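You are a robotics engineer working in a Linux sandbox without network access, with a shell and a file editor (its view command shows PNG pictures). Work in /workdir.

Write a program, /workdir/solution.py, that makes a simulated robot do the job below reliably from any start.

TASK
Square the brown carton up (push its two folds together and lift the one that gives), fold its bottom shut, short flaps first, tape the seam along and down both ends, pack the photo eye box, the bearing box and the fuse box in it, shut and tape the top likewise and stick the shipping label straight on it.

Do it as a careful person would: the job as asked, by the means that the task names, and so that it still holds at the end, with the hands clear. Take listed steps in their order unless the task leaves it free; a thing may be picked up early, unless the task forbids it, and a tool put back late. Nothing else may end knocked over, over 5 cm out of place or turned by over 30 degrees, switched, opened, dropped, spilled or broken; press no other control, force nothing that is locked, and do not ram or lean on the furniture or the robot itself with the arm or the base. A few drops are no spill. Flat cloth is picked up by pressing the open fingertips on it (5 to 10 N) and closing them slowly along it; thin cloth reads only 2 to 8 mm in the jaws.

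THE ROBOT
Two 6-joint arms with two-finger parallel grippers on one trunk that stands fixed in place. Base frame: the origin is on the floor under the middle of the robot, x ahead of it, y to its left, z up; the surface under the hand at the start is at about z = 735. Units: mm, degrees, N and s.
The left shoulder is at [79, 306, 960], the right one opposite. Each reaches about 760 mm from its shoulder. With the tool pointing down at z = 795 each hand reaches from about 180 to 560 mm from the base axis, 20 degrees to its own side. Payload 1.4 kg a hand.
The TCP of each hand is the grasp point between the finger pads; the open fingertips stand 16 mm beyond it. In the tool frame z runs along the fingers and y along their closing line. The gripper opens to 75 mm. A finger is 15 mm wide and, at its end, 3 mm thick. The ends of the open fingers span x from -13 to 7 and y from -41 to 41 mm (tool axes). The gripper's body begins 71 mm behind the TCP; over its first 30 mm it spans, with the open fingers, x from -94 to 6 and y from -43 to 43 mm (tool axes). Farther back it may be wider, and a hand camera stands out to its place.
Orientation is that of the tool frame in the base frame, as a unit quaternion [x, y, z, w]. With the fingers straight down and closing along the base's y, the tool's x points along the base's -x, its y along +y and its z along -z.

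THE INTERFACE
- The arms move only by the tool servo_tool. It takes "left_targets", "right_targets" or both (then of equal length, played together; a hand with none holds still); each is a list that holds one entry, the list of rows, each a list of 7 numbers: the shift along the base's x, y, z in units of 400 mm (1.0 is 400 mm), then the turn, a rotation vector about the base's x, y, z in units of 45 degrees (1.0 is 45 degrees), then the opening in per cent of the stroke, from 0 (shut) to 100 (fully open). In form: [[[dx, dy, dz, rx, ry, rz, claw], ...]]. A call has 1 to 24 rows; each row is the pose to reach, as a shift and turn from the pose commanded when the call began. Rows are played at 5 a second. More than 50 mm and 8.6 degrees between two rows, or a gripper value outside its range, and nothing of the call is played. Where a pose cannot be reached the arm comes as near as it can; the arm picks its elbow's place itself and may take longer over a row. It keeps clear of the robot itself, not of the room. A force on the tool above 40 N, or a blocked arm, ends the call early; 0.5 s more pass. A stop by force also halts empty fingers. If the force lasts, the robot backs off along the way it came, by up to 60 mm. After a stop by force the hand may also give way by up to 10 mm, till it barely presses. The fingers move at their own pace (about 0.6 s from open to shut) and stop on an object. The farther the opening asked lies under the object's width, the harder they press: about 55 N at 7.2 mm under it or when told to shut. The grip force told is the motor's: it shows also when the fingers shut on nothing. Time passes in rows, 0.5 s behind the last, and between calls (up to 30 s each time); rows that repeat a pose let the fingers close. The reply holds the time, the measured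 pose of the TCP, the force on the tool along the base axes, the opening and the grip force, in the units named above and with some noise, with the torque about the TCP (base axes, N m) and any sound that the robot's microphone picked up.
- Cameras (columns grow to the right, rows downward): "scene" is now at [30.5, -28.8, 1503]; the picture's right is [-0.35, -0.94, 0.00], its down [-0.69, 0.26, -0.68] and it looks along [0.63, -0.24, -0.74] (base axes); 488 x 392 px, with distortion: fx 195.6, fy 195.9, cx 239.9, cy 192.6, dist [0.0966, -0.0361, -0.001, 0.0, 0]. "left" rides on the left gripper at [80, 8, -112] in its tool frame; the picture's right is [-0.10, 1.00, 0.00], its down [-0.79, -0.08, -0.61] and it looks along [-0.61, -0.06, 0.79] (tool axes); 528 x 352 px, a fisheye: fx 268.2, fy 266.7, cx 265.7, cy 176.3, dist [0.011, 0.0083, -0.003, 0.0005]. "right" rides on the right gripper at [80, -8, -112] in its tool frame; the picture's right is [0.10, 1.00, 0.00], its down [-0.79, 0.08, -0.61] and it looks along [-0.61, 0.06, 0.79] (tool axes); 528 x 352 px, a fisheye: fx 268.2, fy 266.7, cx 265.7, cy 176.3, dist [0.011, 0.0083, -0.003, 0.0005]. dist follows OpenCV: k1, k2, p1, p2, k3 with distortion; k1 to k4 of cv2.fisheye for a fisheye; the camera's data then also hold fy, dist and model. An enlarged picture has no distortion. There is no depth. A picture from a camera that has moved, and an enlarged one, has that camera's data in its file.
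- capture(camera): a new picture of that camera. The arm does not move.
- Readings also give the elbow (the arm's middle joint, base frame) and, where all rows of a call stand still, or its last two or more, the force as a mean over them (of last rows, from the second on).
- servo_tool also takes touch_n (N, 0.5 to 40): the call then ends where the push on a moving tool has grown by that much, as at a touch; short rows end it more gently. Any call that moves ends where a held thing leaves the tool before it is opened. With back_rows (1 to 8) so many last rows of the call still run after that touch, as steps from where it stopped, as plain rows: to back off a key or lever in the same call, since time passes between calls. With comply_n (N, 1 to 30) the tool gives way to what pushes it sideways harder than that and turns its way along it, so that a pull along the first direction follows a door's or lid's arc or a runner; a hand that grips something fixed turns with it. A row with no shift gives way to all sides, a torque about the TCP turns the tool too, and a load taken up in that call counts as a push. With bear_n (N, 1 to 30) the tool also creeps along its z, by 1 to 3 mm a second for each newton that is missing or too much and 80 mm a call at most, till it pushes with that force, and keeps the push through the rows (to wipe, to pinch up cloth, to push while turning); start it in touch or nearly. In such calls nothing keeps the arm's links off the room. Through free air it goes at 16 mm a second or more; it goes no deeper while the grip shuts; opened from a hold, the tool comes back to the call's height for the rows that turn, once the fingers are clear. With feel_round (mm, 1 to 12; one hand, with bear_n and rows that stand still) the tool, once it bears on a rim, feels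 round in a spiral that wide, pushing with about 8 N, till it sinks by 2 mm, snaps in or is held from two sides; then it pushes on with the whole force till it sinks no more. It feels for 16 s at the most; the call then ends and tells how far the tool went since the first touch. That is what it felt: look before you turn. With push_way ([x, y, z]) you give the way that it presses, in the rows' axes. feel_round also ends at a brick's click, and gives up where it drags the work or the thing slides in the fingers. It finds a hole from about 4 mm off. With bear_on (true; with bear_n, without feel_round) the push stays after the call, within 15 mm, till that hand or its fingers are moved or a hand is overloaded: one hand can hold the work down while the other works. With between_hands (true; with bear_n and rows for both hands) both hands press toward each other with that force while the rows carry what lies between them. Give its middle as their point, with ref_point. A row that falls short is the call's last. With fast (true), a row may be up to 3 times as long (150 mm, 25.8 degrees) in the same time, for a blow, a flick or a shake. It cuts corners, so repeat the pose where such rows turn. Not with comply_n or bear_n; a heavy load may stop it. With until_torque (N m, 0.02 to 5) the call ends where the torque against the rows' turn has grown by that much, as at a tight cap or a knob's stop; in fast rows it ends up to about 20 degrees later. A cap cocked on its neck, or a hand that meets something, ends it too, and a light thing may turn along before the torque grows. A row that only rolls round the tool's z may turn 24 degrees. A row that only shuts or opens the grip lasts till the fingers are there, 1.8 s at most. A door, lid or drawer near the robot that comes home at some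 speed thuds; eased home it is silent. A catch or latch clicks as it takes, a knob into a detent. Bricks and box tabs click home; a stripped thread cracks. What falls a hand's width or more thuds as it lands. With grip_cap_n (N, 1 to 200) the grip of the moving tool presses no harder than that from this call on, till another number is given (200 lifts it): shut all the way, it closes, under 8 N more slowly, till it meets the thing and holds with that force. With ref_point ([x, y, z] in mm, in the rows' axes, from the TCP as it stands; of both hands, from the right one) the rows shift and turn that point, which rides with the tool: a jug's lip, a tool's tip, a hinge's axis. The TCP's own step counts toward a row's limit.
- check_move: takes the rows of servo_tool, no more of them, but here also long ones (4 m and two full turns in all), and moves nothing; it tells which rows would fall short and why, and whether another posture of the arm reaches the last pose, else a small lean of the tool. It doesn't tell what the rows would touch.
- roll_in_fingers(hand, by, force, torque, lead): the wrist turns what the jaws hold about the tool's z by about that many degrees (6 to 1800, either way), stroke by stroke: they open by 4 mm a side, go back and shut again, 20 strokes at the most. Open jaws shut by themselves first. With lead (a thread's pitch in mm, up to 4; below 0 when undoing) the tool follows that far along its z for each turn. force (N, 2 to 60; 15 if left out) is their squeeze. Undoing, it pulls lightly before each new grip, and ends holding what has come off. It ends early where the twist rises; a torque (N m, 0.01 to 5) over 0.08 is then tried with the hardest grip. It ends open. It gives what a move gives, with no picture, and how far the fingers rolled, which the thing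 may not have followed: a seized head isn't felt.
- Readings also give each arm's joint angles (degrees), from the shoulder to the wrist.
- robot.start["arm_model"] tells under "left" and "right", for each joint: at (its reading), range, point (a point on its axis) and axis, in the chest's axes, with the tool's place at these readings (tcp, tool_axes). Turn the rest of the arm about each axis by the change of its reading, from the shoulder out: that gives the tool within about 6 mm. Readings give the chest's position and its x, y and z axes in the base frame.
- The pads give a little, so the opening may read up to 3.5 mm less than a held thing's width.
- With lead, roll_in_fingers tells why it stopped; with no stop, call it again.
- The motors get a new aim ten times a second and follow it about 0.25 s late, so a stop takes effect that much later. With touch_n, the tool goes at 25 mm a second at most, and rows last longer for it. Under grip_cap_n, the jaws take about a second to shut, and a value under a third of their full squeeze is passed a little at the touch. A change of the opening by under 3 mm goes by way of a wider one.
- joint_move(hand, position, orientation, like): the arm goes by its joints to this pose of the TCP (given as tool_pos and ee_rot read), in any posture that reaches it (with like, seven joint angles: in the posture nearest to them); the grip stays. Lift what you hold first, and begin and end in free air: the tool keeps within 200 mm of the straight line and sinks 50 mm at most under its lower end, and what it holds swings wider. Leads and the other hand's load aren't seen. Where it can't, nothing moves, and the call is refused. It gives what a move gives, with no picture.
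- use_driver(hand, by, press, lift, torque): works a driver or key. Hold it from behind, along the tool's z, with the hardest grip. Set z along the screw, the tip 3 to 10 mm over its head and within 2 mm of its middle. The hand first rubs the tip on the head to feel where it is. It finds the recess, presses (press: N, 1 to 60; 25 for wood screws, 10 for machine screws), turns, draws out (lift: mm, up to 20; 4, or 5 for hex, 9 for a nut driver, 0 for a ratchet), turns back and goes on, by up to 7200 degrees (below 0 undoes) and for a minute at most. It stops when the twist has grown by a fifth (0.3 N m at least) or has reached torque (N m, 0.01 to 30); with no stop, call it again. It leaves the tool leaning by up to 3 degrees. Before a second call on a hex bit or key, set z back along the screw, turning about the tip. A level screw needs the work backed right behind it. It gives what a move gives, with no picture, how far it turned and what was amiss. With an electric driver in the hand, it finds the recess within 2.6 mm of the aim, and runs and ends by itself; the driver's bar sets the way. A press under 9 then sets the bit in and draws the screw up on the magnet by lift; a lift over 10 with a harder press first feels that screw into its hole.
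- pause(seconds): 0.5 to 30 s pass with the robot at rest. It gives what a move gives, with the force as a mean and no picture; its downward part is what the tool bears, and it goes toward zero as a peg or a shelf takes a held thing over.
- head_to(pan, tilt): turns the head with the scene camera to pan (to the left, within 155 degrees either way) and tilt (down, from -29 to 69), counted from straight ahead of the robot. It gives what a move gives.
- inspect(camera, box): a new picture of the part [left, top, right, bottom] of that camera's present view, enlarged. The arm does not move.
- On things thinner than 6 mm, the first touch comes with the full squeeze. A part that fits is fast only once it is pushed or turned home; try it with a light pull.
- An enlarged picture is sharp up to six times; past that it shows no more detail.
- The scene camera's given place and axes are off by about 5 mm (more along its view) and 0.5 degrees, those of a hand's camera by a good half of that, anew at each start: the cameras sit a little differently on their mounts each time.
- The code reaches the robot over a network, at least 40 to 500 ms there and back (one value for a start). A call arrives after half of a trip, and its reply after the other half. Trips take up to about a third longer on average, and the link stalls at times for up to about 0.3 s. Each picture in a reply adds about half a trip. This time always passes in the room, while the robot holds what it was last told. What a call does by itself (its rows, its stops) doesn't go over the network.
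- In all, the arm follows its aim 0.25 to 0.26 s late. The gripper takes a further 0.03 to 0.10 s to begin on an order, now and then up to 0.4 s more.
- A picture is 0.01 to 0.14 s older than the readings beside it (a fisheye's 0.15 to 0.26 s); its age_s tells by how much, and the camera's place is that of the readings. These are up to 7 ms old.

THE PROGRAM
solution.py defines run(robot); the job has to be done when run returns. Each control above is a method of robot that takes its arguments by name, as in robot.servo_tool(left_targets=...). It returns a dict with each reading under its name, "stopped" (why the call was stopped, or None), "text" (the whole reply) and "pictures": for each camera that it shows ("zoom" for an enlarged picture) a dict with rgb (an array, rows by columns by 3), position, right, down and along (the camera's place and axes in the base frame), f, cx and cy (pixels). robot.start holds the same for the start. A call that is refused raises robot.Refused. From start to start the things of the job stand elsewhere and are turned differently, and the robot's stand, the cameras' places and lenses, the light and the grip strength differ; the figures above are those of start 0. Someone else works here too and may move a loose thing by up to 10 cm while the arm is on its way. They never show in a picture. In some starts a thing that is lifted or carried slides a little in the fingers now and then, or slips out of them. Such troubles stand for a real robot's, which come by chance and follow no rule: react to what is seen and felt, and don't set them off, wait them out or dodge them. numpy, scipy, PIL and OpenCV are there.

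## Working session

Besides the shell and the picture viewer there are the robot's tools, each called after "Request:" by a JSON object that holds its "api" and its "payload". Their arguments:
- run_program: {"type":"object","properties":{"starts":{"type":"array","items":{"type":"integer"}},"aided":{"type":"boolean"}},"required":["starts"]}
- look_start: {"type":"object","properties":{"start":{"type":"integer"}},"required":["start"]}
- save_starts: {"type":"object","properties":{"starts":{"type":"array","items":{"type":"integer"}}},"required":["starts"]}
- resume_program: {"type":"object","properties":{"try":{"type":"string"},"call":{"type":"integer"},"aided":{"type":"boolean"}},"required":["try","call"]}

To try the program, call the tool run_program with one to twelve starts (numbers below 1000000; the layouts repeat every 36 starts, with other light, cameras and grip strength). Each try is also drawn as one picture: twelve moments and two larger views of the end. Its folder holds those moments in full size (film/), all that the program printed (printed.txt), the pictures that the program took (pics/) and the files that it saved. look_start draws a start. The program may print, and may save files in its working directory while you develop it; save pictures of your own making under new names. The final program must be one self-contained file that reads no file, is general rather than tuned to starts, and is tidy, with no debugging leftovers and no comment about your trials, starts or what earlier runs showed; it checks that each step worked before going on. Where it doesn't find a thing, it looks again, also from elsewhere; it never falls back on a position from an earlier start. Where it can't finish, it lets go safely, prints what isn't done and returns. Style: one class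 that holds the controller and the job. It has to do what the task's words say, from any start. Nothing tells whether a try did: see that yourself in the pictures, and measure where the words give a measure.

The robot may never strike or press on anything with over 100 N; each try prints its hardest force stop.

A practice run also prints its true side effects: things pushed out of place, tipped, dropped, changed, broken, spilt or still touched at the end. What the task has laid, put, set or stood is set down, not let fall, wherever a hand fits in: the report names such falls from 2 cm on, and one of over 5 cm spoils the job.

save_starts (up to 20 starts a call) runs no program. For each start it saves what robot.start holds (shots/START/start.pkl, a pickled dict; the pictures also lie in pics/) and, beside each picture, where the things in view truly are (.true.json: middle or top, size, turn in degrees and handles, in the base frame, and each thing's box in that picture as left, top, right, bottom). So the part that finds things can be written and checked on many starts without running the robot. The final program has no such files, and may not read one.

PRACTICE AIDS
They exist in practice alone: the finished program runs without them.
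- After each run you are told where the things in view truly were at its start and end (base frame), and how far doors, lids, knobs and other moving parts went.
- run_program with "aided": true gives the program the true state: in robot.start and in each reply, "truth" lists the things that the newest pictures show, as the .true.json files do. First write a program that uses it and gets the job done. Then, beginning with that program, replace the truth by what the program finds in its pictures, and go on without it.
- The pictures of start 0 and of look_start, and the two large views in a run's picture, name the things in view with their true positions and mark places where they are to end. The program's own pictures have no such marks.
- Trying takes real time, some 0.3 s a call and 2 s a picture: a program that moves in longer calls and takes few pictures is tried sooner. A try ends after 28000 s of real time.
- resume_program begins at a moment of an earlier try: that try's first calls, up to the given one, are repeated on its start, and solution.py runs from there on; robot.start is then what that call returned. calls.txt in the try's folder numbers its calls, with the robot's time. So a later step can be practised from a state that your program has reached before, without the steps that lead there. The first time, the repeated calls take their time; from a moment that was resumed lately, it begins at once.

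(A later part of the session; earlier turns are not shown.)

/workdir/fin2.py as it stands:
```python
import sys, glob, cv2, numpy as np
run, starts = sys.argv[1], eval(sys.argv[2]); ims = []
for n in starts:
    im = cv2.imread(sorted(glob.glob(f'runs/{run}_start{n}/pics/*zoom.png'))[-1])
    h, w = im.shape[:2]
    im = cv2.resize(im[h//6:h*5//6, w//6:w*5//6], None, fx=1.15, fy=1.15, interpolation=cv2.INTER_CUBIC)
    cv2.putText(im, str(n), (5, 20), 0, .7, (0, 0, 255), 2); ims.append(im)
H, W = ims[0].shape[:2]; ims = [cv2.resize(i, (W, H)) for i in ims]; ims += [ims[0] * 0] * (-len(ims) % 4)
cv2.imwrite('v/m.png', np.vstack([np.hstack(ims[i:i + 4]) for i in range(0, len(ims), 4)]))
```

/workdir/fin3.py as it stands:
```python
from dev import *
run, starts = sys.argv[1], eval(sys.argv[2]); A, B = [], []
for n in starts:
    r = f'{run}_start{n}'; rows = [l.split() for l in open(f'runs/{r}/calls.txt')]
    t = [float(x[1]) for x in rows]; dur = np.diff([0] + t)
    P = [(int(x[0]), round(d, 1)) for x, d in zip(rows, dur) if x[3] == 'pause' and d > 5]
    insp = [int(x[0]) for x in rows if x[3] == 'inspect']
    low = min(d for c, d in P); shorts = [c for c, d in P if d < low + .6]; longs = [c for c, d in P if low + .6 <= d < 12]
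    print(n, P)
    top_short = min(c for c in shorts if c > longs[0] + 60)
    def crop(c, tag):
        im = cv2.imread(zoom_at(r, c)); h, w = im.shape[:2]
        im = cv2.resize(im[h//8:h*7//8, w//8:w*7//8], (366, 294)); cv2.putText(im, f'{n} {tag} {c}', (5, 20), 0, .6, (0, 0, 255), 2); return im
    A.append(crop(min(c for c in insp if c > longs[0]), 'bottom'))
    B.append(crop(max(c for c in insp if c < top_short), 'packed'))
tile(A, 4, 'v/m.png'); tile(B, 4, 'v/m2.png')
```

Request:
{"api": "run_program", "payload": {"starts": [3008,3009,3010,3011,3012,3013,3014,3015,3016,3017,3018,3019], "aided": false}}

```text
start 3008: the program ran to its end; ended at 1295 s after 501 calls; force stops 1, the hardest at 40 N; side effects: none; picture: runs/060_start3008/film.png
truly, at the start (base frame, mm): brown carton middle [393.0, -208.0, 737.0], turned -89.0 degrees; photo eye box middle [326.0, 65.0, 754.0], turned 20.0 degrees; brown carton inside top [349.0, -209.0, 813.0], turned -89.0 degrees; bearing box middle [436.0, 24.0, 750.0], turned -169.0 degrees; fuse box middle [456.0, 170.0, 748.0], turned 69.0 degrees; shipping label middle [599.0, -33.0, 810.0], turned -57.0 degrees; brown carton left bottom flap middle [308.0, -175.0, 743.0], turned to 0.0 degrees (shut 90.0, open 0.0); brown carton front bottom flap middle [305.0, -210.0, 737.0], turned to 0.0 degrees (shut 90.0, open 0.0); brown carton left wall middle [393.0, -173.0, 743.0], turned to 2.0 degrees (shut 90.0, open 0.0); brown carton back bottom flap middle [307.0, -360.0, 746.0], turned to 0.0 degrees (shut 90.0, open 0.0); brown carton left top flap middle [478.0, -171.0, 743.0], turned to 0.0 degrees (shut 90.0, open 0.0); brown carton back wall middle [396.0, -358.0, 746.0],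 turned to 178.0 degrees (shut 90.0, open 0.0); brown carton front top flap middle [482.0, -207.0, 737.0], turned to 0.0 degrees (shut 90.0, open 0.0); brown carton back top flap middle [485.0, -356.0, 746.0], turned to 0.0 degrees (shut 90.0, open 0.0); label feeder middle [621.0, -19.0, 772.0], turned -57.0 degrees; red tape gun middle [435.0, -579.0, 764.0], turned 29.0 degrees
truly, at the end (base frame, mm): brown carton middle [403.0, -79.0, 787.0], turned -155.0 degrees; fuse box middle [416.0, -22.0, 755.0], turned -155.0 degrees; shipping label middle [377.0, -35.0, 840.0], turned -65.0 degrees; red tape gun middle [433.0, -579.0, 764.0], turned 29.0 degrees
truly, parts that move: brown carton left bottom flap turns from 90 (shut) to 0 (open) degrees: 0 at the start, 0 to 157.2 on the way, 89.7 at the end; brown carton front bottom flap turns from 90 (shut) to 0 (open) degrees: 0 at the start, -1.1 to 90.5 on the way, 90 at the end; brown carton left wall turns from 90 (shut) to 0 (open) degrees: 2 at the start, 2 to 135 on the way, 87.5 at the end; brown carton back bottom flap turns from 90 (shut) to 0 (open) degrees: 0 at the start, -1 to 90.4 on the way, 90 at the end; brown carton left top flap turns from 90 (shut) to 0 (open) degrees: 0 at the start, 0 to 153.7 on the way, 92.7 at the end; brown carton back wall turns from 90 (shut) to 0 (open) degrees: 178 at the start, 45 to 178 on the way, 92.5 at the end; brown carton front top flap turns from 90 (shut) to 0 (open) degrees: 0 at the start, -1.1 to 90.4 on the way, 90.3 at the end; brown carton back top flap turns from 90 (shut) to 0 (open) degrees: 0 at the start, -5.3 to 90.4 on the way, 90.2 at the end

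start 3009: the program ran to its end; ended at 1223 s after 438 calls; force stops 0; side effects: none; picture: runs/060_start3009/film.png
truly, at the start (base frame, mm): brown carton middle [305.0, -122.0, 737.0], turned -74.0 degrees; photo eye box middle [284.0, 66.0, 754.0], turned -25.0 degrees; brown carton inside top [262.0, -134.0, 813.0], turned -74.0 degrees; bearing box middle [384.0, 169.0, 750.0], turned -49.0 degrees; fuse box middle [444.0, 310.0, 748.0], turned -36.0 degrees; shipping label middle [527.0, 55.0, 810.0], turned -65.0 degrees; brown carton left wall middle [295.0, -89.0, 743.0], turned to 2.0 degrees (shut 90.0, open 0.0); brown carton left bottom flap middle [213.0, -112.0, 743.0], turned to 0.0 degrees (shut 90.0, open 0.0); brown carton front bottom flap middle [219.0, -146.0, 737.0], turned to 0.0 degrees (shut 90.0, open 0.0); brown carton left top flap middle [377.0, -66.0, 743.0], turned to 0.0 degrees (shut 90.0, open 0.0); brown carton front top flap middle [390.0, -98.0, 737.0], turned to 0.0 degrees (shut 90.0, open 0.0); brown carton back wall middle [345.0, -267.0, 746.0], turned to 178.0 degrees (shut 90.0, open 0.0); brown carton back bottom flap middle [260.0, -291.0, 746.0], turned to 0.0 degrees (shut 90.0, open 0.0); label feeder middle [551.0, 66.0, 772.0], turned -65.0 degrees; brown carton back top flap middle [431.0, -243.0, 746.0], turned to 0.0 degrees (shut 90.0, open 0.0)
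truly, at the end (base frame, mm): brown carton middle [455.0, -205.0, 787.0], turned -176.0 degrees; fuse box middle [479.0, -157.0, 754.0], turned 4.0 degrees; shipping label middle [443.0, -100.0, 840.0], turned -85.0 degrees; red tape gun middle [394.0, -475.0, 764.0], turned 0.0 degrees; brown carton front top flap middle [452.0, -167.0, 838.0], turned to 90.3 degrees (shut 90.0, open 0.0); brown carton right top flap middle [372.0, -132.0, 832.0], turned to 93.3 degrees (shut 90.0, open 0.0); brown carton right wall middle [335.0, -136.0, 787.0], turned to 87.4 degrees (shut 90.0, open 0.0)
truly, parts that move: brown carton left wall turns from 90 (shut) to 0 (open) degrees: 2 at the start, 2 to 135 on the way, 87.4 at the end; brown carton left bottom flap turns from 90 (shut) to 0 (open) degrees: 0 at the start, 0 to 158.1 on the way, 89.7 at the end; brown carton front bottom flap turns from 90 (shut) to 0 (open) degrees: 0 at the start, 0 to 90.5 on the way, 90 at the end; brown carton left top flap turns from 90 (shut) to 0 (open) degrees: 0 at the start, 0 to 158.1 on the way, 91.8 at the end; brown carton front top flap turns from 90 (shut) to 0 (open) degrees: 0 at the start, 0 to 90.4 on the way, 90.3 at the end; brown carton back wall turns from 90 (shut) to 0 (open) degrees: 178 at the start, 45 to 178 on the way, 92.6 at the end; brown carton back bottom flap turns from 90 (shut) to 0 (open) degrees: 0 at the start, -1.3 to 90.4 on the way, 90 at the end; brown carton back top flap turns from 90 (shut) to 0 (open) degrees: 0 at the start, -2.5 to 90.4 on the way, 90.3 at the end

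start 3010: the program ran to its end; ended at 1057 s after 423 calls; force stops 0; side effects: none; picture: runs/060_start3010/film.png
truly, at the start (base frame, mm): brown carton middle [421.0, -156.0, 737.0], turned -109.0 degrees; photo eye box middle [320.0, 56.0, 754.0], turned -78.0 degrees; brown carton inside top [378.0, -142.0, 813.0], turned -109.0 degrees; bearing box middle [420.0, 108.0, 750.0], turned -25.0 degrees; fuse box middle [374.0, 234.0, 748.0], turned -131.0 degrees; shipping label middle [603.0, 56.0, 810.0], turned -71.0 degrees; brown carton back bottom flap middle [289.0, -270.0, 746.0], turned to 0.0 degrees (shut 90.0, open 0.0); brown carton back wall middle [373.0, -298.0, 746.0], turned to 178.0 degrees (shut 90.0, open 0.0); brown carton front bottom flap middle [336.0, -128.0, 737.0], turned to 0.0 degrees (shut 90.0, open 0.0); brown carton left bottom flap middle [351.0, -96.0, 743.0], turned to 0.0 degrees (shut 90.0, open 0.0); brown carton left wall middle [432.0, -123.0, 743.0], turned to 2.0 degrees (shut 90.0, open 0.0); brown carton back top flap middle [457.0, -326.0, 746.0], turned to 0.0 degrees (shut 90.0, open 0.0); brown carton front top flap middle [505.0, -184.0, 737.0], turned to 0.0 degrees (shut 90.0, open 0.0); brown carton left top flap middle [512.0, -150.0, 743.0], turned to 0.0 degrees (shut 90.0, open 0.0); red tape gun middle [495.0, -509.0, 764.0], turned -4.0 degrees; label feeder middle [627.0, 65.0, 772.0], turned -71.0 degrees
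truly, at the end (base frame, mm): brown carton middle [439.0, -100.0, 787.0], turned 9.0 degrees; fuse box middle [490.0, -200.0, 755.0], turned -172.0 degrees; shipping label middle [447.0, -147.0, 840.0], turned -81.0 degrees; red tape gun middle [493.0, -511.0, 764.0], turned -6.0 degrees; brown carton left top flap middle [381.0, -186.0, 833.0], turned to 91.9 degrees (shut 90.0, open 0.0); brown carton back wall middle [468.0, -251.0, 787.0], turned to 92.1 degrees (shut 90.0, open 0.0); brown carton back top flap middle [462.0, -213.0, 838.0], turned to 90.1 degrees (shut 90.0, open 0.0); brown carton left wall middle [343.0, -193.0, 787.0], turned to 87.9 degrees (shut 90.0, open 0.0); brown carton front top flap middle [445.0, -138.0, 838.0], turned to 90.2 degrees (shut 90.0, open 0.0); brown carton right top flap middle [527.0, -166.0, 832.0], turned to 92.9 degrees (shut 90.0, open 0.0)
truly, parts that move: brown carton back bottom flap turns from 90 (shut) to 0 (open) degrees: 0 at the start, 0 to 90.4 on the way, 90 at the end; brown carton back wall turns from 90 (shut) to 0 (open) degrees: 178 at the start, 45 to 178 on the way, 92.1 at the end; brown carton front bottom flap turns from 90 (shut) to 0 (open) degrees: 0 at the start, -0.3 to 90.4 on the way, 90 at the end; brown carton left bottom flap turns from 90 (shut) to 0 (open) degrees: 0 at the start, 0 to 156.8 on the way, 89.7 at the end; brown carton left wall turns from 90 (shut) to 0 (open) degrees: 2 at the start, 2 to 135 on the way, 87.9 at the end; brown carton back top flap turns from 90 (shut) to 0 (open) degrees: 0 at the start, 0 to 90.4 on the way, 90.1 at the end; brown carton front top flap turns from 90 (shut) to 0 (open) degrees: 0 at the start, -4.1 to 90.2 on the way, 90.2 at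 the end; brown carton left top flap turns from 90 (shut) to 0 (open) degrees: 0 at the start, -1.5 to 153.1 on the way, 91.9 at the end

start 3011: the program ran to its end; ended at 1236 s after 467 calls; force stops 0; side effects: none; picture: runs/060_start3011/film.png
truly, at the start (base frame, mm): brown carton middle [349.0, -120.0, 737.0], turned -75.0 degrees; photo eye box middle [325.0, 68.0, 754.0], turned 171.0 degrees; brown carton inside top [306.0, -132.0, 813.0], turned -75.0 degrees; bearing box middle [526.0, -5.0, 750.0], turned 56.0 degrees; fuse box middle [373.0, 175.0, 748.0], turned -135.0 degrees; shipping label middle [557.0, 125.0, 810.0], turned -91.0 degrees; brown carton back wall middle [388.0, -265.0, 746.0], turned to 178.0 degrees (shut 90.0, open 0.0); brown carton back bottom flap middle [302.0, -288.0, 746.0], turned to 0.0 degrees (shut 90.0, open 0.0); brown carton front bottom flap middle [263.0, -144.0, 737.0], turned to 0.0 degrees (shut 90.0, open 0.0); brown carton left bottom flap middle [258.0, -109.0, 743.0], turned to 0.0 degrees (shut 90.0, open 0.0); brown carton left wall middle [339.0, -86.0, 743.0], turned to 2.0 degrees (shut 90.0, open 0.0); brown carton back top flap middle [474.0, -241.0, 746.0], turned to 0.0 degrees (shut 90.0, open 0.0); brown carton front top flap middle [434.0, -97.0, 737.0], turned to 0.0 degrees (shut 90.0, open 0.0); brown carton left top flap middle [421.0, -64.0, 743.0], turned to 0.0 degrees (shut 90.0, open 0.0); red tape gun middle [417.0, -475.0, 764.0], turned 12.0 degrees; carton leaflet middle [742.0, -301.0, 868.0], turned -85.0 degrees
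truly, at the end (base frame, mm): brown carton middle [465.0, -149.0, 787.0], turned -162.0 degrees; fuse box middle [478.0, -95.0, 755.0], turned -161.0 degrees; shipping label middle [450.0, -107.0, 840.0], turned -72.0 degrees; red tape gun middle [414.0, -478.0, 764.0], turned 9.0 degrees
truly, parts that move: brown carton back wall turns from 90 (shut) to 0 (open) degrees: 178 at the start, 45 to 178 on the way, 92.5 at the end; brown carton back bottom flap turns from 90 (shut) to 0 (open) degrees: 0 at the start, -1.4 to 90.4 on the way, 90 at the end; brown carton front bottom flap turns from 90 (shut) to 0 (open) degrees: 0 at the start, -1.4 to 90.5 on the way, 90 at the end; brown carton left bottom flap turns from 90 (shut) to 0 (open) degrees: 0 at the start, 0 to 159 on the way, 89.7 at the end; brown carton left wall turns from 90 (shut) to 0 (open) degrees: 2 at the start, 2 to 135 on the way, 87.5 at the end; brown carton back top flap turns from 90 (shut) to 0 (open) degrees: 0 at the start, -2.1 to 90.4 on the way, 90.2 at the end; brown carton front top flap turns from 90 (shut) to 0 (open) degrees: 0 at the start, 0 to 90.5 on the way, 90.3 at the end; brown carton left top flap turns from 90 (shut) to 0 (open) degrees: 0 at the start, 0 to 155.9 on the way, 93.3 at the end

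start 3012: the program ran to its end; ended at 1286 s after 436 calls; force stops 0; side effects: none; picture: runs/060_start3012/film.png
truly, at the start (base frame, mm): brown carton middle [514.0, -95.0, 737.0], turned -91.0 degrees; photo eye box middle [476.0, 108.0, 754.0], turned 100.0 degrees; brown carton inside top [469.0, -94.0, 813.0], turned -91.0 degrees; bearing box middle [322.0, 187.0, 750.0], turned -112.0 degrees; fuse box middle [296.0, -79.0, 748.0], turned -109.0 degrees; shipping label middle [584.0, 168.0, 810.0], turned -84.0 degrees; brown carton front bottom flap middle [425.0, -94.0, 737.0], turned to 0.0 degrees (shut 90.0, open 0.0); brown carton left bottom flap middle [430.0, -59.0, 743.0], turned to 0.0 degrees (shut 90.0, open 0.0); brown carton back bottom flap middle [423.0, -244.0, 746.0], turned to 0.0 degrees (shut 90.0, open 0.0); brown carton left wall middle [515.0, -60.0, 743.0], turned to 2.0 degrees (shut 90.0, open 0.0); brown carton back wall middle [512.0, -245.0, 746.0], turned to 178.0 degrees (shut 90.0, open 0.0); brown carton left top flap middle [600.0, -61.0, 743.0], turned to 0.0 degrees (shut 90.0, open 0.0); brown carton front top flap middle [603.0, -96.0, 737.0], turned to 0.0 degrees (shut 90.0, open 0.0); brown carton back top flap middle [601.0, -246.0, 746.0], turned to 0.0 degrees (shut 90.0, open 0.0)
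truly, at the end (base frame, mm): brown carton middle [356.0, 43.0, 787.0], turned 22.0 degrees; fuse box middle [435.0, -42.0, 755.0], turned 23.0 degrees; shipping label middle [374.0, 0.0, 840.0], turned -68.0 degrees; red tape gun middle [493.0, -553.0, 764.0], turned 18.0 degrees
truly, parts that move: brown carton front bottom flap turns from 90 (shut) to 0 (open) degrees: 0 at the start, 0 to 90.5 on the way, 90 at the end; brown carton left bottom flap turns from 90 (shut) to 0 (open) degrees: 0 at the start, 0 to 156.6 on the way, 89.7 at the end; brown carton back bottom flap turns from 90 (shut) to 0 (open) degrees: 0 at the start, 0 to 90.6 on the way, 90 at the end; brown carton left wall turns from 90 (shut) to 0 (open) degrees: 2 at the start, 2 to 135 on the way, 88.5 at the end; brown carton back wall turns from 90 (shut) to 0 (open) degrees: 178 at the start, 45 to 178 on the way, 91.5 at the end; brown carton left top flap turns from 90 (shut) to 0 (open) degrees: 0 at the start, -1.4 to 155.7 on the way, 93.7 at the end; brown carton front top flap turns from 90 (shut) to 0 (open) degrees: 0 at the start, -3.5 to 90.4 on the way, 90.4 at the end; brown carton back top flap turns from 90 (shut) to 0 (open) degrees: 0 at the start, -0.4 to 90.5 on the way, 90.1 at the end

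start 3013: the program ran to its end; ended at 1110 s after 436 calls; force stops 0; side effects: none; picture: runs/060_start3013/film.png
truly, at the start (base frame, mm): brown carton middle [337.0, -215.0, 737.0], turned -75.0 degrees; photo eye box middle [271.0, -4.0, 754.0], turned -93.0 degrees; brown carton inside top [294.0, -227.0, 813.0], turned -75.0 degrees; bearing box middle [435.0, -9.0, 750.0], turned -81.0 degrees; fuse box middle [394.0, 181.0, 748.0], turned -23.0 degrees; shipping label middle [562.0, 113.0, 810.0], turned -102.0 degrees; brown carton left bottom flap middle [246.0, -203.0, 743.0], turned to 0.0 degrees (shut 90.0, open 0.0); brown carton left wall middle [328.0, -181.0, 743.0], turned to 2.0 degrees (shut 90.0, open 0.0); brown carton front bottom flap middle [251.0, -238.0, 737.0], turned to 0.0 degrees (shut 90.0, open 0.0); brown carton left top flap middle [410.0, -159.0, 743.0], turned to 0.0 degrees (shut 90.0, open 0.0); brown carton front top flap middle [423.0, -192.0, 737.0], turned to 0.0 degrees (shut 90.0, open 0.0); brown carton back bottom flap middle [289.0, -383.0, 746.0], turned to 0.0 degrees (shut 90.0, open 0.0); brown carton back wall middle [375.0, -360.0, 746.0], turned to 178.0 degrees (shut 90.0, open 0.0); brown carton back top flap middle [461.0, -337.0, 746.0], turned to 0.0 degrees (shut 90.0, open 0.0); label feeder middle [587.0, 108.0, 772.0], turned -102.0 degrees
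truly, at the end (base frame, mm): brown carton middle [358.0, 18.0, 787.0], turned 16.0 degrees; fuse box middle [423.0, -74.0, 755.0], turned 17.0 degrees; shipping label middle [372.0, -24.0, 840.0], turned -73.0 degrees; red tape gun middle [435.0, -554.0, 764.0], turned 13.0 degrees
truly, parts that move: brown carton left bottom flap turns from 90 (shut) to 0 (open) degrees: 0 at the start, 0 to 156.1 on the way, 89.7 at the end; brown carton left wall turns from 90 (shut) to 0 (open) degrees: 2 at the start, 2 to 135 on the way, 87.5 at the end; brown carton front bottom flap turns from 90 (shut) to 0 (open) degrees: 0 at the start, -0.1 to 90.4 on the way, 90 at the end; brown carton left top flap turns from 90 (shut) to 0 (open) degrees: 0 at the start, 0 to 158 on the way, 93.2 at the end; brown carton front top flap turns from 90 (shut) to 0 (open) degrees: 0 at the start, -2.6 to 90.4 on the way, 90.4 at the end; brown carton back bottom flap turns from 90 (shut) to 0 (open) degrees: 0 at the start, 0 to 90.5 on the way, 90 at the end; brown carton back wall turns from 90 (shut) to 0 (open) degrees: 178 at the start, 45 to 178 on the way, 92.5 at the end; brown carton back top flap turns from 90 (shut) to 0 (open) degrees: 0 at the start, 0 to 90.4 on the way, 90.1 at the end

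start 3014: the program ran to its end; ended at 1346 s after 520 calls; force stops 0; side effects: none; picture: runs/060_start3014/film.png
truly, at the start (base frame, mm): brown carton middle [455.0, -353.0, 737.0], turned -130.0 degrees; photo eye box middle [324.0, -171.0, 754.0], turned 18.0 degrees; brown carton inside top [421.0, -324.0, 813.0], turned -130.0 degrees; bearing box middle [379.0, 21.0, 750.0], turned 11.0 degrees; fuse box middle [323.0, 140.0, 748.0], turned -145.0 degrees; shipping label middle [489.0, -15.0, 810.0], turned -95.0 degrees; brown carton back bottom flap middle [291.0, -410.0, 746.0], turned to 0.0 degrees (shut 90.0, open 0.0); brown carton back wall middle [359.0, -467.0, 746.0], turned to 178.0 degrees (shut 90.0, open 0.0); brown carton front bottom flap middle [387.0, -295.0, 737.0], turned to 0.0 degrees (shut 90.0, open 0.0); brown carton left bottom flap middle [413.0, -271.0, 743.0], turned to 0.0 degrees (shut 90.0, open 0.0); brown carton left wall middle [478.0, -326.0, 743.0], turned to 2.0 degrees (shut 90.0, open 0.0); brown carton back top flap middle [427.0, -524.0, 746.0], turned to 0.0 degrees (shut 90.0, open 0.0); brown carton front top flap middle [523.0, -410.0, 737.0], turned to 0.0 degrees (shut 90.0, open 0.0); brown carton left top flap middle [543.0, -380.0, 743.0], turned to 0.0 degrees (shut 90.0, open 0.0); red tape gun middle [425.0, -672.0, 764.0], turned 17.0 degrees; label feeder middle [515.0, -17.0, 772.0], turned -95.0 degrees
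truly, at the end (base frame, mm): brown carton middle [474.0, -257.0, 787.0], turned 178.0 degrees; bearing box middle [441.0, -216.0, 757.0], turned -1.0 degrees; fuse box middle [503.0, -211.0, 754.0], turned 179.0 degrees; shipping label middle [469.0, -149.0, 840.0], turned -92.0 degrees; red tape gun middle [419.0, -677.0, 764.0], turned 17.0 degrees; brown carton front top flap middle [475.0, -218.0, 838.0], turned to 90.3 degrees (shut 90.0, open 0.0); brown carton right top flap middle [400.0, -176.0, 832.0], turned to 92.7 degrees (shut 90.0, open 0.0); brown carton right wall middle [361.0, -176.0, 787.0], turned to 87.4 degrees (shut 90.0, open 0.0); brown carton back top flap middle [471.0, -141.0, 838.0], turned to 90.3 degrees (shut 90.0, open 0.0); brown carton left top flap middle [547.0, -184.0, 832.0], turned to 93.3 degrees (shut 90.0, open 0.0)
truly, parts that move: brown carton back bottom flap turns from 90 (shut) to 0 (open) degrees: 0 at the start, -1.4 to 90.4 on the way, 90 at the end; brown carton back wall turns from 90 (shut) to 0 (open) degrees: 178 at the start, 45 to 178 on the way, 92.6 at the end; brown carton front bottom flap turns from 90 (shut) to 0 (open) degrees: 0 at the start, 0 to 90.4 on the way, 90 at the end; brown carton left bottom flap turns from 90 (shut) to 0 (open) degrees: 0 at the start, 0 to 155.4 on the way, 89.7 at the end; brown carton left wall turns from 90 (shut) to 0 (open) degrees: 2 at the start, 2 to 135 on the way, 87.4 at the end; brown carton back top flap turns from 90 (shut) to 0 (open) degrees: 0 at the start, -3.3 to 90.4 on the way, 90.3 at the end; brown carton front top flap turns from 90 (shut) to 0 (open) degrees: 0 at the start, -1 to 90.4 on the way, 90.3 at the end; brown carton left top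 flap turns from 90 (shut) to 0 (open) degrees: 0 at the start, -0.7 to 154.3 on the way, 93.3 at the end

start 3015: the program ran to its end; ended at 1794 s after 599 calls; force stops 3, the hardest at 40 N; side effects: none; picture: runs/060_start3015/film.png
truly, at the start (base frame, mm): photo eye box middle [357.0, -40.0, 754.0], turned 31.0 degrees; brown carton inside top [393.0, -252.0, 813.0], turned -119.0 degrees; bearing box middle [600.0, -176.0, 750.0], turned -123.0 degrees; fuse box middle [335.0, 65.0, 748.0], turned -19.0 degrees; shipping label middle [463.0, 0.0, 810.0], turned -87.0 degrees; brown carton front bottom flap middle [354.0, -230.0, 737.0], turned to 0.0 degrees (shut 90.0, open 0.0); brown carton left bottom flap middle [375.0, -201.0, 743.0], turned to 0.0 degrees (shut 90.0, open 0.0); label feeder middle [489.0, 2.0, 772.0], turned -87.0 degrees; brown carton back bottom flap middle [281.0, -361.0, 746.0], turned to 0.0 degrees (shut 90.0, open 0.0); brown carton left wall middle [449.0, -243.0, 743.0], turned to 2.0 degrees (shut 90.0, open 0.0); brown carton right bottom flap middle [267.0, -393.0, 739.0], turned to -0.0 degrees (shut 90.0, open 0.0); brown carton back wall middle [358.0, -404.0, 746.0], turned to 178.0 degrees (shut 90.0, open 0.0); brown carton left top flap middle [523.0, -285.0, 743.0], turned to 0.0 degrees (shut 90.0, open 0.0); brown carton front top flap middle [509.0, -317.0, 737.0], turned to 0.0 degrees (shut 90.0, open 0.0); brown carton back top flap middle [436.0, -448.0, 746.0], turned to 0.0 degrees (shut 90.0, open 0.0)
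truly, at the end (base frame, mm): brown carton middle [483.0, -92.0, 787.0], turned 0.0 degrees; bearing box middle [449.0, -206.0, 757.0], turned -90.0 degrees; fuse box middle [517.0, -204.0, 755.0], turned 0.0 degrees; shipping label middle [478.0, -140.0, 840.0], turned -90.0 degrees; red tape gun middle [406.0, -661.0, 764.0], turned -4.0 degrees; brown carton back wall middle [487.0, -246.0, 787.0], turned to 91.4 degrees (shut 90.0, open 0.0); brown carton back top flap middle [487.0, -208.0, 838.0], turned to 90.1 degrees (shut 90.0, open 0.0); brown carton left top flap middle [411.0, -169.0, 833.0], turned to 91.9 degrees (shut 90.0, open 0.0); brown carton left wall middle [373.0, -170.0, 787.0], turned to 88.6 degrees (shut 90.0, open 0.0); carton leaflet middle [695.0, -464.0, 868.0], turned -86.0 degrees; star knob middle [556.0, 737.0, 753.0], turned 90.0 degrees; brown carton front top flap middle [483.0, -131.0, 838.0], turned to 90.3 degrees (shut 90.0, open 0.0); brown carton right top flap middle [559.0, -170.0, 833.0], turned to 92.4 degrees (shut 90.0, open 0.0)
truly, parts that move: brown carton front bottom flap turns from 90 (shut) to 0 (open) degrees: 0 at the start, -0.4 to 90.5 on the way, 90 at the end; brown carton left bottom flap turns from 90 (shut) to 0 (open) degrees: 0 at the start, 0 to 155.9 on the way, 89.7 at the end; brown carton back bottom flap turns from 90 (shut) to 0 (open) degrees: 0 at the start, -1.5 to 90.5 on the way, 90 at the end; brown carton left wall turns from 90 (shut) to 0 (open) degrees: 2 at the start, 2 to 135 on the way, 88.6 at the end; brown carton right bottom flap turns from 90 (shut) to 0 (open) degrees: -0 at the start, -0 to 156.7 on the way, 89.7 at the end; brown carton back wall turns from 90 (shut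) to 0 (open) degrees: 178 at the start, 45 to 178 on the way, 91.4 at the end; brown carton left top flap turns from 90 (shut) to 0 (open) degrees: 0 at the start, 0 to 152.9 on the way, 91.9 at the end; brown carton front top flap turns from 90 (shut) to 0 (open) degrees: 0 at the start, -2.5 to 90.4 on the way, 90.3 at the end

start 3016: the program ran to its end; ended at 1201 s after 455 calls; force stops 0; side effects: none; picture: runs/060_start3016/film.png
truly, at the start (base frame, mm): brown carton middle [411.0, -125.0, 737.0], turned -90.0 degrees; photo eye box middle [493.0, 99.0, 754.0], turned -95.0 degrees; brown carton inside top [366.0, -125.0, 813.0], turned -90.0 degrees; bearing box middle [540.0, 239.0, 750.0], turned 59.0 degrees; fuse box middle [364.0, 247.0, 748.0], turned 115.0 degrees; shipping label middle [586.0, 125.0, 810.0], turned -90.0 degrees; brown carton left bottom flap middle [326.0, -90.0, 743.0], turned to 0.0 degrees (shut 90.0, open 0.0); brown carton front bottom flap middle [322.0, -125.0, 737.0], turned to 0.0 degrees (shut 90.0, open 0.0); brown carton left wall middle [411.0, -90.0, 743.0], turned to 2.0 degrees (shut 90.0, open 0.0); brown carton back bottom flap middle [322.0, -275.0, 746.0], turned to 0.0 degrees (shut 90.0, open 0.0); label feeder middle [612.0, 125.0, 772.0], turned -90.0 degrees; brown carton left top flap middle [496.0, -90.0, 743.0], turned to 0.0 degrees (shut 90.0, open 0.0); brown carton back wall middle [411.0, -275.0, 746.0], turned to 178.0 degrees (shut 90.0, open 0.0); brown carton front top flap middle [500.0, -125.0, 737.0], turned to 0.0 degrees (shut 90.0, open 0.0); brown carton back top flap middle [500.0, -275.0, 746.0], turned to 0.0 degrees (shut 90.0, open 0.0)
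truly, at the end (base frame, mm): brown carton middle [386.0, 28.0, 787.0], turned 19.0 degrees; fuse box middle [458.0, -63.0, 755.0], turned -161.0 degrees; shipping label middle [400.0, -15.0, 840.0], turned -71.0 degrees; red tape gun middle [438.0, -538.0, 764.0], turned 10.0 degrees; brown carton back wall middle [438.0, -117.0, 787.0], turned to 91.2 degrees (shut 90.0, open 0.0)
truly, parts that move: brown carton left bottom flap turns from 90 (shut) to 0 (open) degrees: 0 at the start, 0 to 157 on the way, 89.7 at the end; brown carton front bottom flap turns from 90 (shut) to 0 (open) degrees: 0 at the start, 0 to 90.6 on the way, 90 at the end; brown carton left wall turns from 90 (shut) to 0 (open) degrees: 2 at the start, 2 to 135 on the way, 88.8 at the end; brown carton back bottom flap turns from 90 (shut) to 0 (open) degrees: 0 at the start, 0 to 90.6 on the way, 90 at the end; brown carton left top flap turns from 90 (shut) to 0 (open) degrees: 0 at the start, -1.4 to 158.1 on the way, 94 at the end; brown carton back wall turns from 90 (shut) to 0 (open) degrees: 178 at the start, 45 to 178 on the way, 91.2 at the end; brown carton front top flap turns from 90 (shut) to 0 (open) degrees: 0 at the start, -4.4 to 90.5 on the way, 90.5 at the end; brown carton back top flap turns from 90 (shut) to 0 (open) degrees: 0 at the start, -0.4 to 90.7 on the way, 90.3 at the end

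start 3017: the program ran to its end; ended at 3097 s after 1105 calls; force stops 0; side effects: none; picture: runs/060_start3017/film.png
truly, at the start (base frame, mm): brown carton middle [477.0, -256.0, 737.0], turned -107.0 degrees; photo eye box middle [439.0, -15.0, 754.0], turned -15.0 degrees; brown carton inside top [434.0, -243.0, 813.0], turned -107.0 degrees; bearing box middle [305.0, -9.0, 750.0], turned 137.0 degrees; fuse box middle [383.0, 87.0, 748.0], turned -5.0 degrees; shipping label middle [493.0, 109.0, 810.0], turned -73.0 degrees; brown carton front bottom flap middle [392.0, -230.0, 737.0], turned to 0.0 degrees (shut 90.0, open 0.0); brown carton left bottom flap middle [406.0, -197.0, 743.0], turned to 0.0 degrees (shut 90.0, open 0.0); brown carton back bottom flap middle [349.0, -373.0, 746.0], turned to 0.0 degrees (shut 90.0, open 0.0); brown carton left wall middle [487.0, -222.0, 743.0], turned to 2.0 degrees (shut 90.0, open 0.0); brown carton back wall middle [434.0, -399.0, 746.0], turned to 178.0 degrees (shut 90.0, open 0.0); brown carton left top flap middle [569.0, -247.0, 743.0], turned to 0.0 degrees (shut 90.0, open 0.0); brown carton front top flap middle [562.0, -281.0, 737.0], turned to 0.0 degrees (shut 90.0, open 0.0); brown carton back top flap middle [518.0, -425.0, 746.0], turned to 0.0 degrees (shut 90.0, open 0.0); label feeder middle [518.0, 117.0, 772.0], turned -73.0 degrees
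truly, at the end (base frame, mm): brown carton middle [465.0, -216.0, 787.0], turned -172.0 degrees; bearing box middle [429.0, -181.0, 756.0], turned 99.0 degrees; fuse box middle [490.0, -171.0, 755.0], turned 9.0 degrees; shipping label middle [493.0, 109.0, 810.0], turned -73.0 degrees; red tape gun middle [508.0, -603.0, 764.0], turned -15.0 degrees; brown carton front top flap middle [460.0, -185.0, 861.0], turned to 53.3 degrees (shut 90.0, open 0.0); brown carton right top flap middle [377.0, -149.0, 833.0], turned to 92.3 degrees (shut 90.0, open 0.0); brown carton right wall middle [340.0, -156.0, 787.0], turned to 87.4 degrees (shut 90.0, open 0.0)
truly, parts that move: brown carton front bottom flap turns from 90 (shut) to 0 (open) degrees: 0 at the start, 0 to 90.4 on the way, 90 at the end; brown carton left bottom flap turns from 90 (shut) to 0 (open) degrees: 0 at the start, 0 to 160 on the way, 89.7 at the end; brown carton back bottom flap turns from 90 (shut) to 0 (open) degrees: 0 at the start, -1.5 to 90.4 on the way, 90 at the end; brown carton left wall turns from 90 (shut) to 0 (open) degrees: 2 at the start, 2 to 135 on the way, 87.4 at the end; brown carton back wall turns from 90 (shut) to 0 (open) degrees: 178 at the start, 45 to 178 on the way, 92.6 at the end; brown carton left top flap turns from 90 (shut) to 0 (open) degrees: 0 at the start, 0 to 153.8 on the way, 91.3 at the end; brown carton front top flap turns from 90 (shut) to 0 (open) degrees: 0 at the start, 0 to 90.4 on the way, 53.3 at the end; brown carton back top flap turns from 90 (shut) to 0 (open) degrees: 0 at the start, -3 to 90.4 on the way, 53.3 at the end
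Stopped: the right hand has no way there. Not done: fold the long flaps and tape the seam of the top; put the tape gun back; lay the label on; press the label on

start 3018: the program ran to its end; ended at 1160 s after 456 calls; force stops 0; side effects: none; picture: runs/060_start3018/film.png
truly, at the start (base frame, mm): brown carton middle [511.0, -175.0, 737.0], turned -90.0 degrees; photo eye box middle [393.0, 127.0, 754.0], turned -2.0 degrees; brown carton inside top [466.0, -175.0, 813.0], turned -90.0 degrees; bearing box middle [473.0, 216.0, 750.0], turned -81.0 degrees; fuse box middle [506.0, 34.0, 748.0], turned -103.0 degrees; shipping label middle [686.0, 75.0, 810.0], turned -90.0 degrees; brown carton front bottom flap middle [422.0, -175.0, 737.0], turned to 0.0 degrees (shut 90.0, open 0.0); brown carton left bottom flap middle [426.0, -140.0, 743.0], turned to 0.0 degrees (shut 90.0, open 0.0); brown carton back bottom flap middle [422.0, -325.0, 746.0], turned to 0.0 degrees (shut 90.0, open 0.0); brown carton left wall middle [511.0, -140.0, 743.0], turned to 2.0 degrees (shut 90.0, open 0.0); brown carton back wall middle [511.0, -325.0, 746.0], turned to 178.0 degrees (shut 90.0, open 0.0); brown carton left top flap middle [596.0, -140.0, 743.0], turned to 0.0 degrees (shut 90.0, open 0.0); brown carton front top flap middle [600.0, -175.0, 737.0], turned to 0.0 degrees (shut 90.0, open 0.0); brown carton back top flap middle [600.0, -325.0, 746.0], turned to 0.0 degrees (shut 90.0, open 0.0)
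truly, at the end (base frame, mm): brown carton middle [433.0, -57.0, 787.0], turned 4.0 degrees; fuse box middle [485.0, -165.0, 755.0], turned -175.0 degrees; shipping label middle [439.0, -102.0, 840.0], turned -86.0 degrees; red tape gun middle [539.0, -592.0, 764.0], turned 9.0 degrees; brown carton back wall middle [451.0, -210.0, 787.0], turned to 92.5 degrees (shut 90.0, open 0.0); brown carton back top flap middle [448.0, -172.0, 838.0], turned to 90.1 degrees (shut 90.0, open 0.0); brown carton left top flap middle [369.0, -137.0, 833.0], turned to 92.0 degrees (shut 90.0, open 0.0); brown carton left wall middle [331.0, -142.0, 787.0], turned to 87.5 degrees (shut 90.0, open 0.0)
truly, parts that move: brown carton front bottom flap turns from 90 (shut) to 0 (open) degrees: 0 at the start, 0 to 90.4 on the way, 90 at the end; brown carton left bottom flap turns from 90 (shut) to 0 (open) degrees: 0 at the start, 0 to 156 on the way, 89.7 at the end; brown carton back bottom flap turns from 90 (shut) to 0 (open) degrees: 0 at the start, 0 to 90.4 on the way, 90 at the end; brown carton left wall turns from 90 (shut) to 0 (open) degrees: 2 at the start, 2 to 135 on the way, 87.5 at the end; brown carton back wall turns from 90 (shut) to 0 (open) degrees: 178 at the start, 45 to 178 on the way, 92.5 at the end; brown carton left top flap turns from 90 (shut) to 0 (open) degrees: 0 at the start, 0 to 162.4 on the way, 92 at the end; brown carton front top flap turns from 90 (shut) to 0 (open) degrees: 0 at the start, -3 to 90.3 on the way, 90.2 at the end; brown carton back top flap turns from 90 (shut) to 0 (open) degrees: 0 at the start, -0.1 to 90.4 on the way, 90.1 at the end

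start 3019: the program ran to its end; ended at 1160 s after 464 calls; force stops 0; side effects: none; picture: runs/060_start3019/film.png
truly, at the start (base frame, mm): brown carton middle [523.0, -149.0, 737.0], turned -111.0 degrees; photo eye box middle [456.0, 249.0, 754.0], turned -17.0 degrees; brown carton inside top [481.0, -132.0, 813.0], turned -111.0 degrees; bearing box middle [454.0, 43.0, 750.0], turned 4.0 degrees; fuse box middle [559.0, 256.0, 748.0], turned 169.0 degrees; shipping label middle [636.0, 125.0, 810.0], turned -90.0 degrees; brown carton front bottom flap middle [440.0, -116.0, 737.0], turned to 0.0 degrees (shut 90.0, open 0.0); brown carton back bottom flap middle [385.0, -256.0, 746.0], turned to 0.0 degrees (shut 90.0, open 0.0); brown carton left bottom flap middle [457.0, -85.0, 743.0], turned to 0.0 degrees (shut 90.0, open 0.0); brown carton right bottom flap middle [376.0, -290.0, 739.0], turned to -0.0 degrees (shut 90.0, open 0.0); brown carton back wall middle [468.0, -288.0, 746.0], turned to 178.0 degrees (shut 90.0, open 0.0); brown carton left wall middle [536.0, -116.0, 743.0], turned to 2.0 degrees (shut 90.0, open 0.0); brown carton front top flap middle [606.0, -181.0, 737.0], turned to 0.0 degrees (shut 90.0, open 0.0); brown carton left top flap middle [615.0, -147.0, 743.0], turned to 0.0 degrees (shut 90.0, open 0.0); brown carton back top flap middle [551.0, -321.0, 746.0], turned to 0.0 degrees (shut 90.0, open 0.0)
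truly, at the end (base frame, mm): brown carton middle [461.0, -147.0, 787.0], turned -161.0 degrees; fuse box middle [479.0, -90.0, 755.0], turned -161.0 degrees; shipping label middle [420.0, -50.0, 840.0], turned -72.0 degrees; red tape gun middle [500.0, -541.0, 764.0], turned 10.0 degrees; brown carton right top flap middle [363.0, -98.0, 832.0], turned to 93.3 degrees (shut 90.0, open 0.0)
truly, parts that move: brown carton front bottom flap turns from 90 (shut) to 0 (open) degrees: 0 at the start, 0 to 90.5 on the way, 90 at the end; brown carton back bottom flap turns from 90 (shut) to 0 (open) degrees: 0 at the start, -1 to 90.4 on the way, 90 at the end; brown carton left bottom flap turns from 90 (shut) to 0 (open) degrees: 0 at the start, 0 to 155.7 on the way, 89.7 at the end; brown carton right bottom flap turns from 90 (shut) to 0 (open) degrees: -0 at the start, -0 to 156 on the way, 89.7 at the end; brown carton back wall turns from 90 (shut) to 0 (open) degrees: 178 at the start, 45 to 178 on the way, 92.5 at the end; brown carton left wall turns from 90 (shut) to 0 (open) degrees: 2 at the start, 2 to 135 on the way, 87.5 at the end; brown carton front top flap turns from 90 (shut) to 0 (open) degrees: 0 at the start, 0 to 90.4 on the way, 90.3 at the end; brown carton left top flap turns from 90 (shut) to 0 (open) degrees: 0 at the start, 0 to 154.4 on the way, 92.9 at the end
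```

```bash
cd /workdir; python fin2.py 060 "range(3008,3020)" && cp v/m.png v/ends060.png; python fin3.py 060 "range(3008,3020)"; for i in $(seq 3008 3019); do echo "$i: $(cat runs/060_start$i/printed.txt)"; done
```

```text
3008 [(130, np.float64(17.7)), (152, np.float64(7.7)), (185, np.float64(8.7)), (413, np.float64(7.7)), (434, np.float64(8.7))]
3009 [(133, np.float64(17.8)), (156, np.float64(7.8)), (186, np.float64(8.9)), (339, np.float64(7.9)), (368, np.float64(8.7))]
3010 [(129, np.float64(17.6)), (154, np.float64(7.6)), (175, np.float64(8.5)), (315, np.float64(7.5)), (345, np.float64(8.5))]
3011 [(151, np.float64(17.7)), (174, np.float64(7.6)), (201, np.float64(8.6)), (350, np.float64(7.7)), (389, np.float64(8.7))]
3012 [(132, np.float64(18.0)), (163, np.float64(8.1)), (190, np.float64(9.1)), (333, np.float64(8.0)), (354, np.float64(9.1))]
3013 [(132, np.float64(17.5)), (157, np.float64(7.5)), (185, np.float64(8.5)), (334, np.float64(7.5)), (363, np.float64(8.6))]
3014 [(146, np.float64(17.6)), (224, np.float64(7.6)), (247, np.float64(8.5)), (420, np.float64(7.6)), (450, np.float64(8.6))]
3015 [(227, np.float64(17.8)), (254, np.float64(7.9)), (286, np.float64(8.9)), (466, np.float64(7.9)), (496, np.float64(8.8)), (528, np.float64(8.8))]
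3016 [(124, np.float64(17.7)), (155, np.float64(7.8)), (176, np.float64(8.7)), (364, np.float64(7.7)), (385, np.float64(8.8))]
3017 [(133, np.float64(17.6)), (158, np.float64(7.6)), (185, np.float64(8.6)), (360, np.float64(7.6)), (463, np.float64(8.6)), (589, np.float64(8.6)), (715, np.float64(8.6)), (842, np.float64(8.6)), (953, np.float64(8.6)), (1077, np.float64(8.6))]
3018 [(118, np.float64(17.6)), (145, np.float64(7.6)), (173, np.float64(8.6)), (355, np.float64(7.6)), (385, np.float64(8.7))]
3019 [(131, np.float64(17.6)), (154, np.float64(7.6)), (181, np.float64(8.6)), (349, np.float64(7.6)), (380, np.float64(8.6))]
3008: 
3009: 
3010: 
3011: 
3012: 
3013: 
3014: 
3015: 
3016: 
3017: Stopped: the right hand has no way there. Not done: fold the long flaps and tape the seam of the top; put the tape gun back; lay the label on; press the label on
3018: 
3019: 
```

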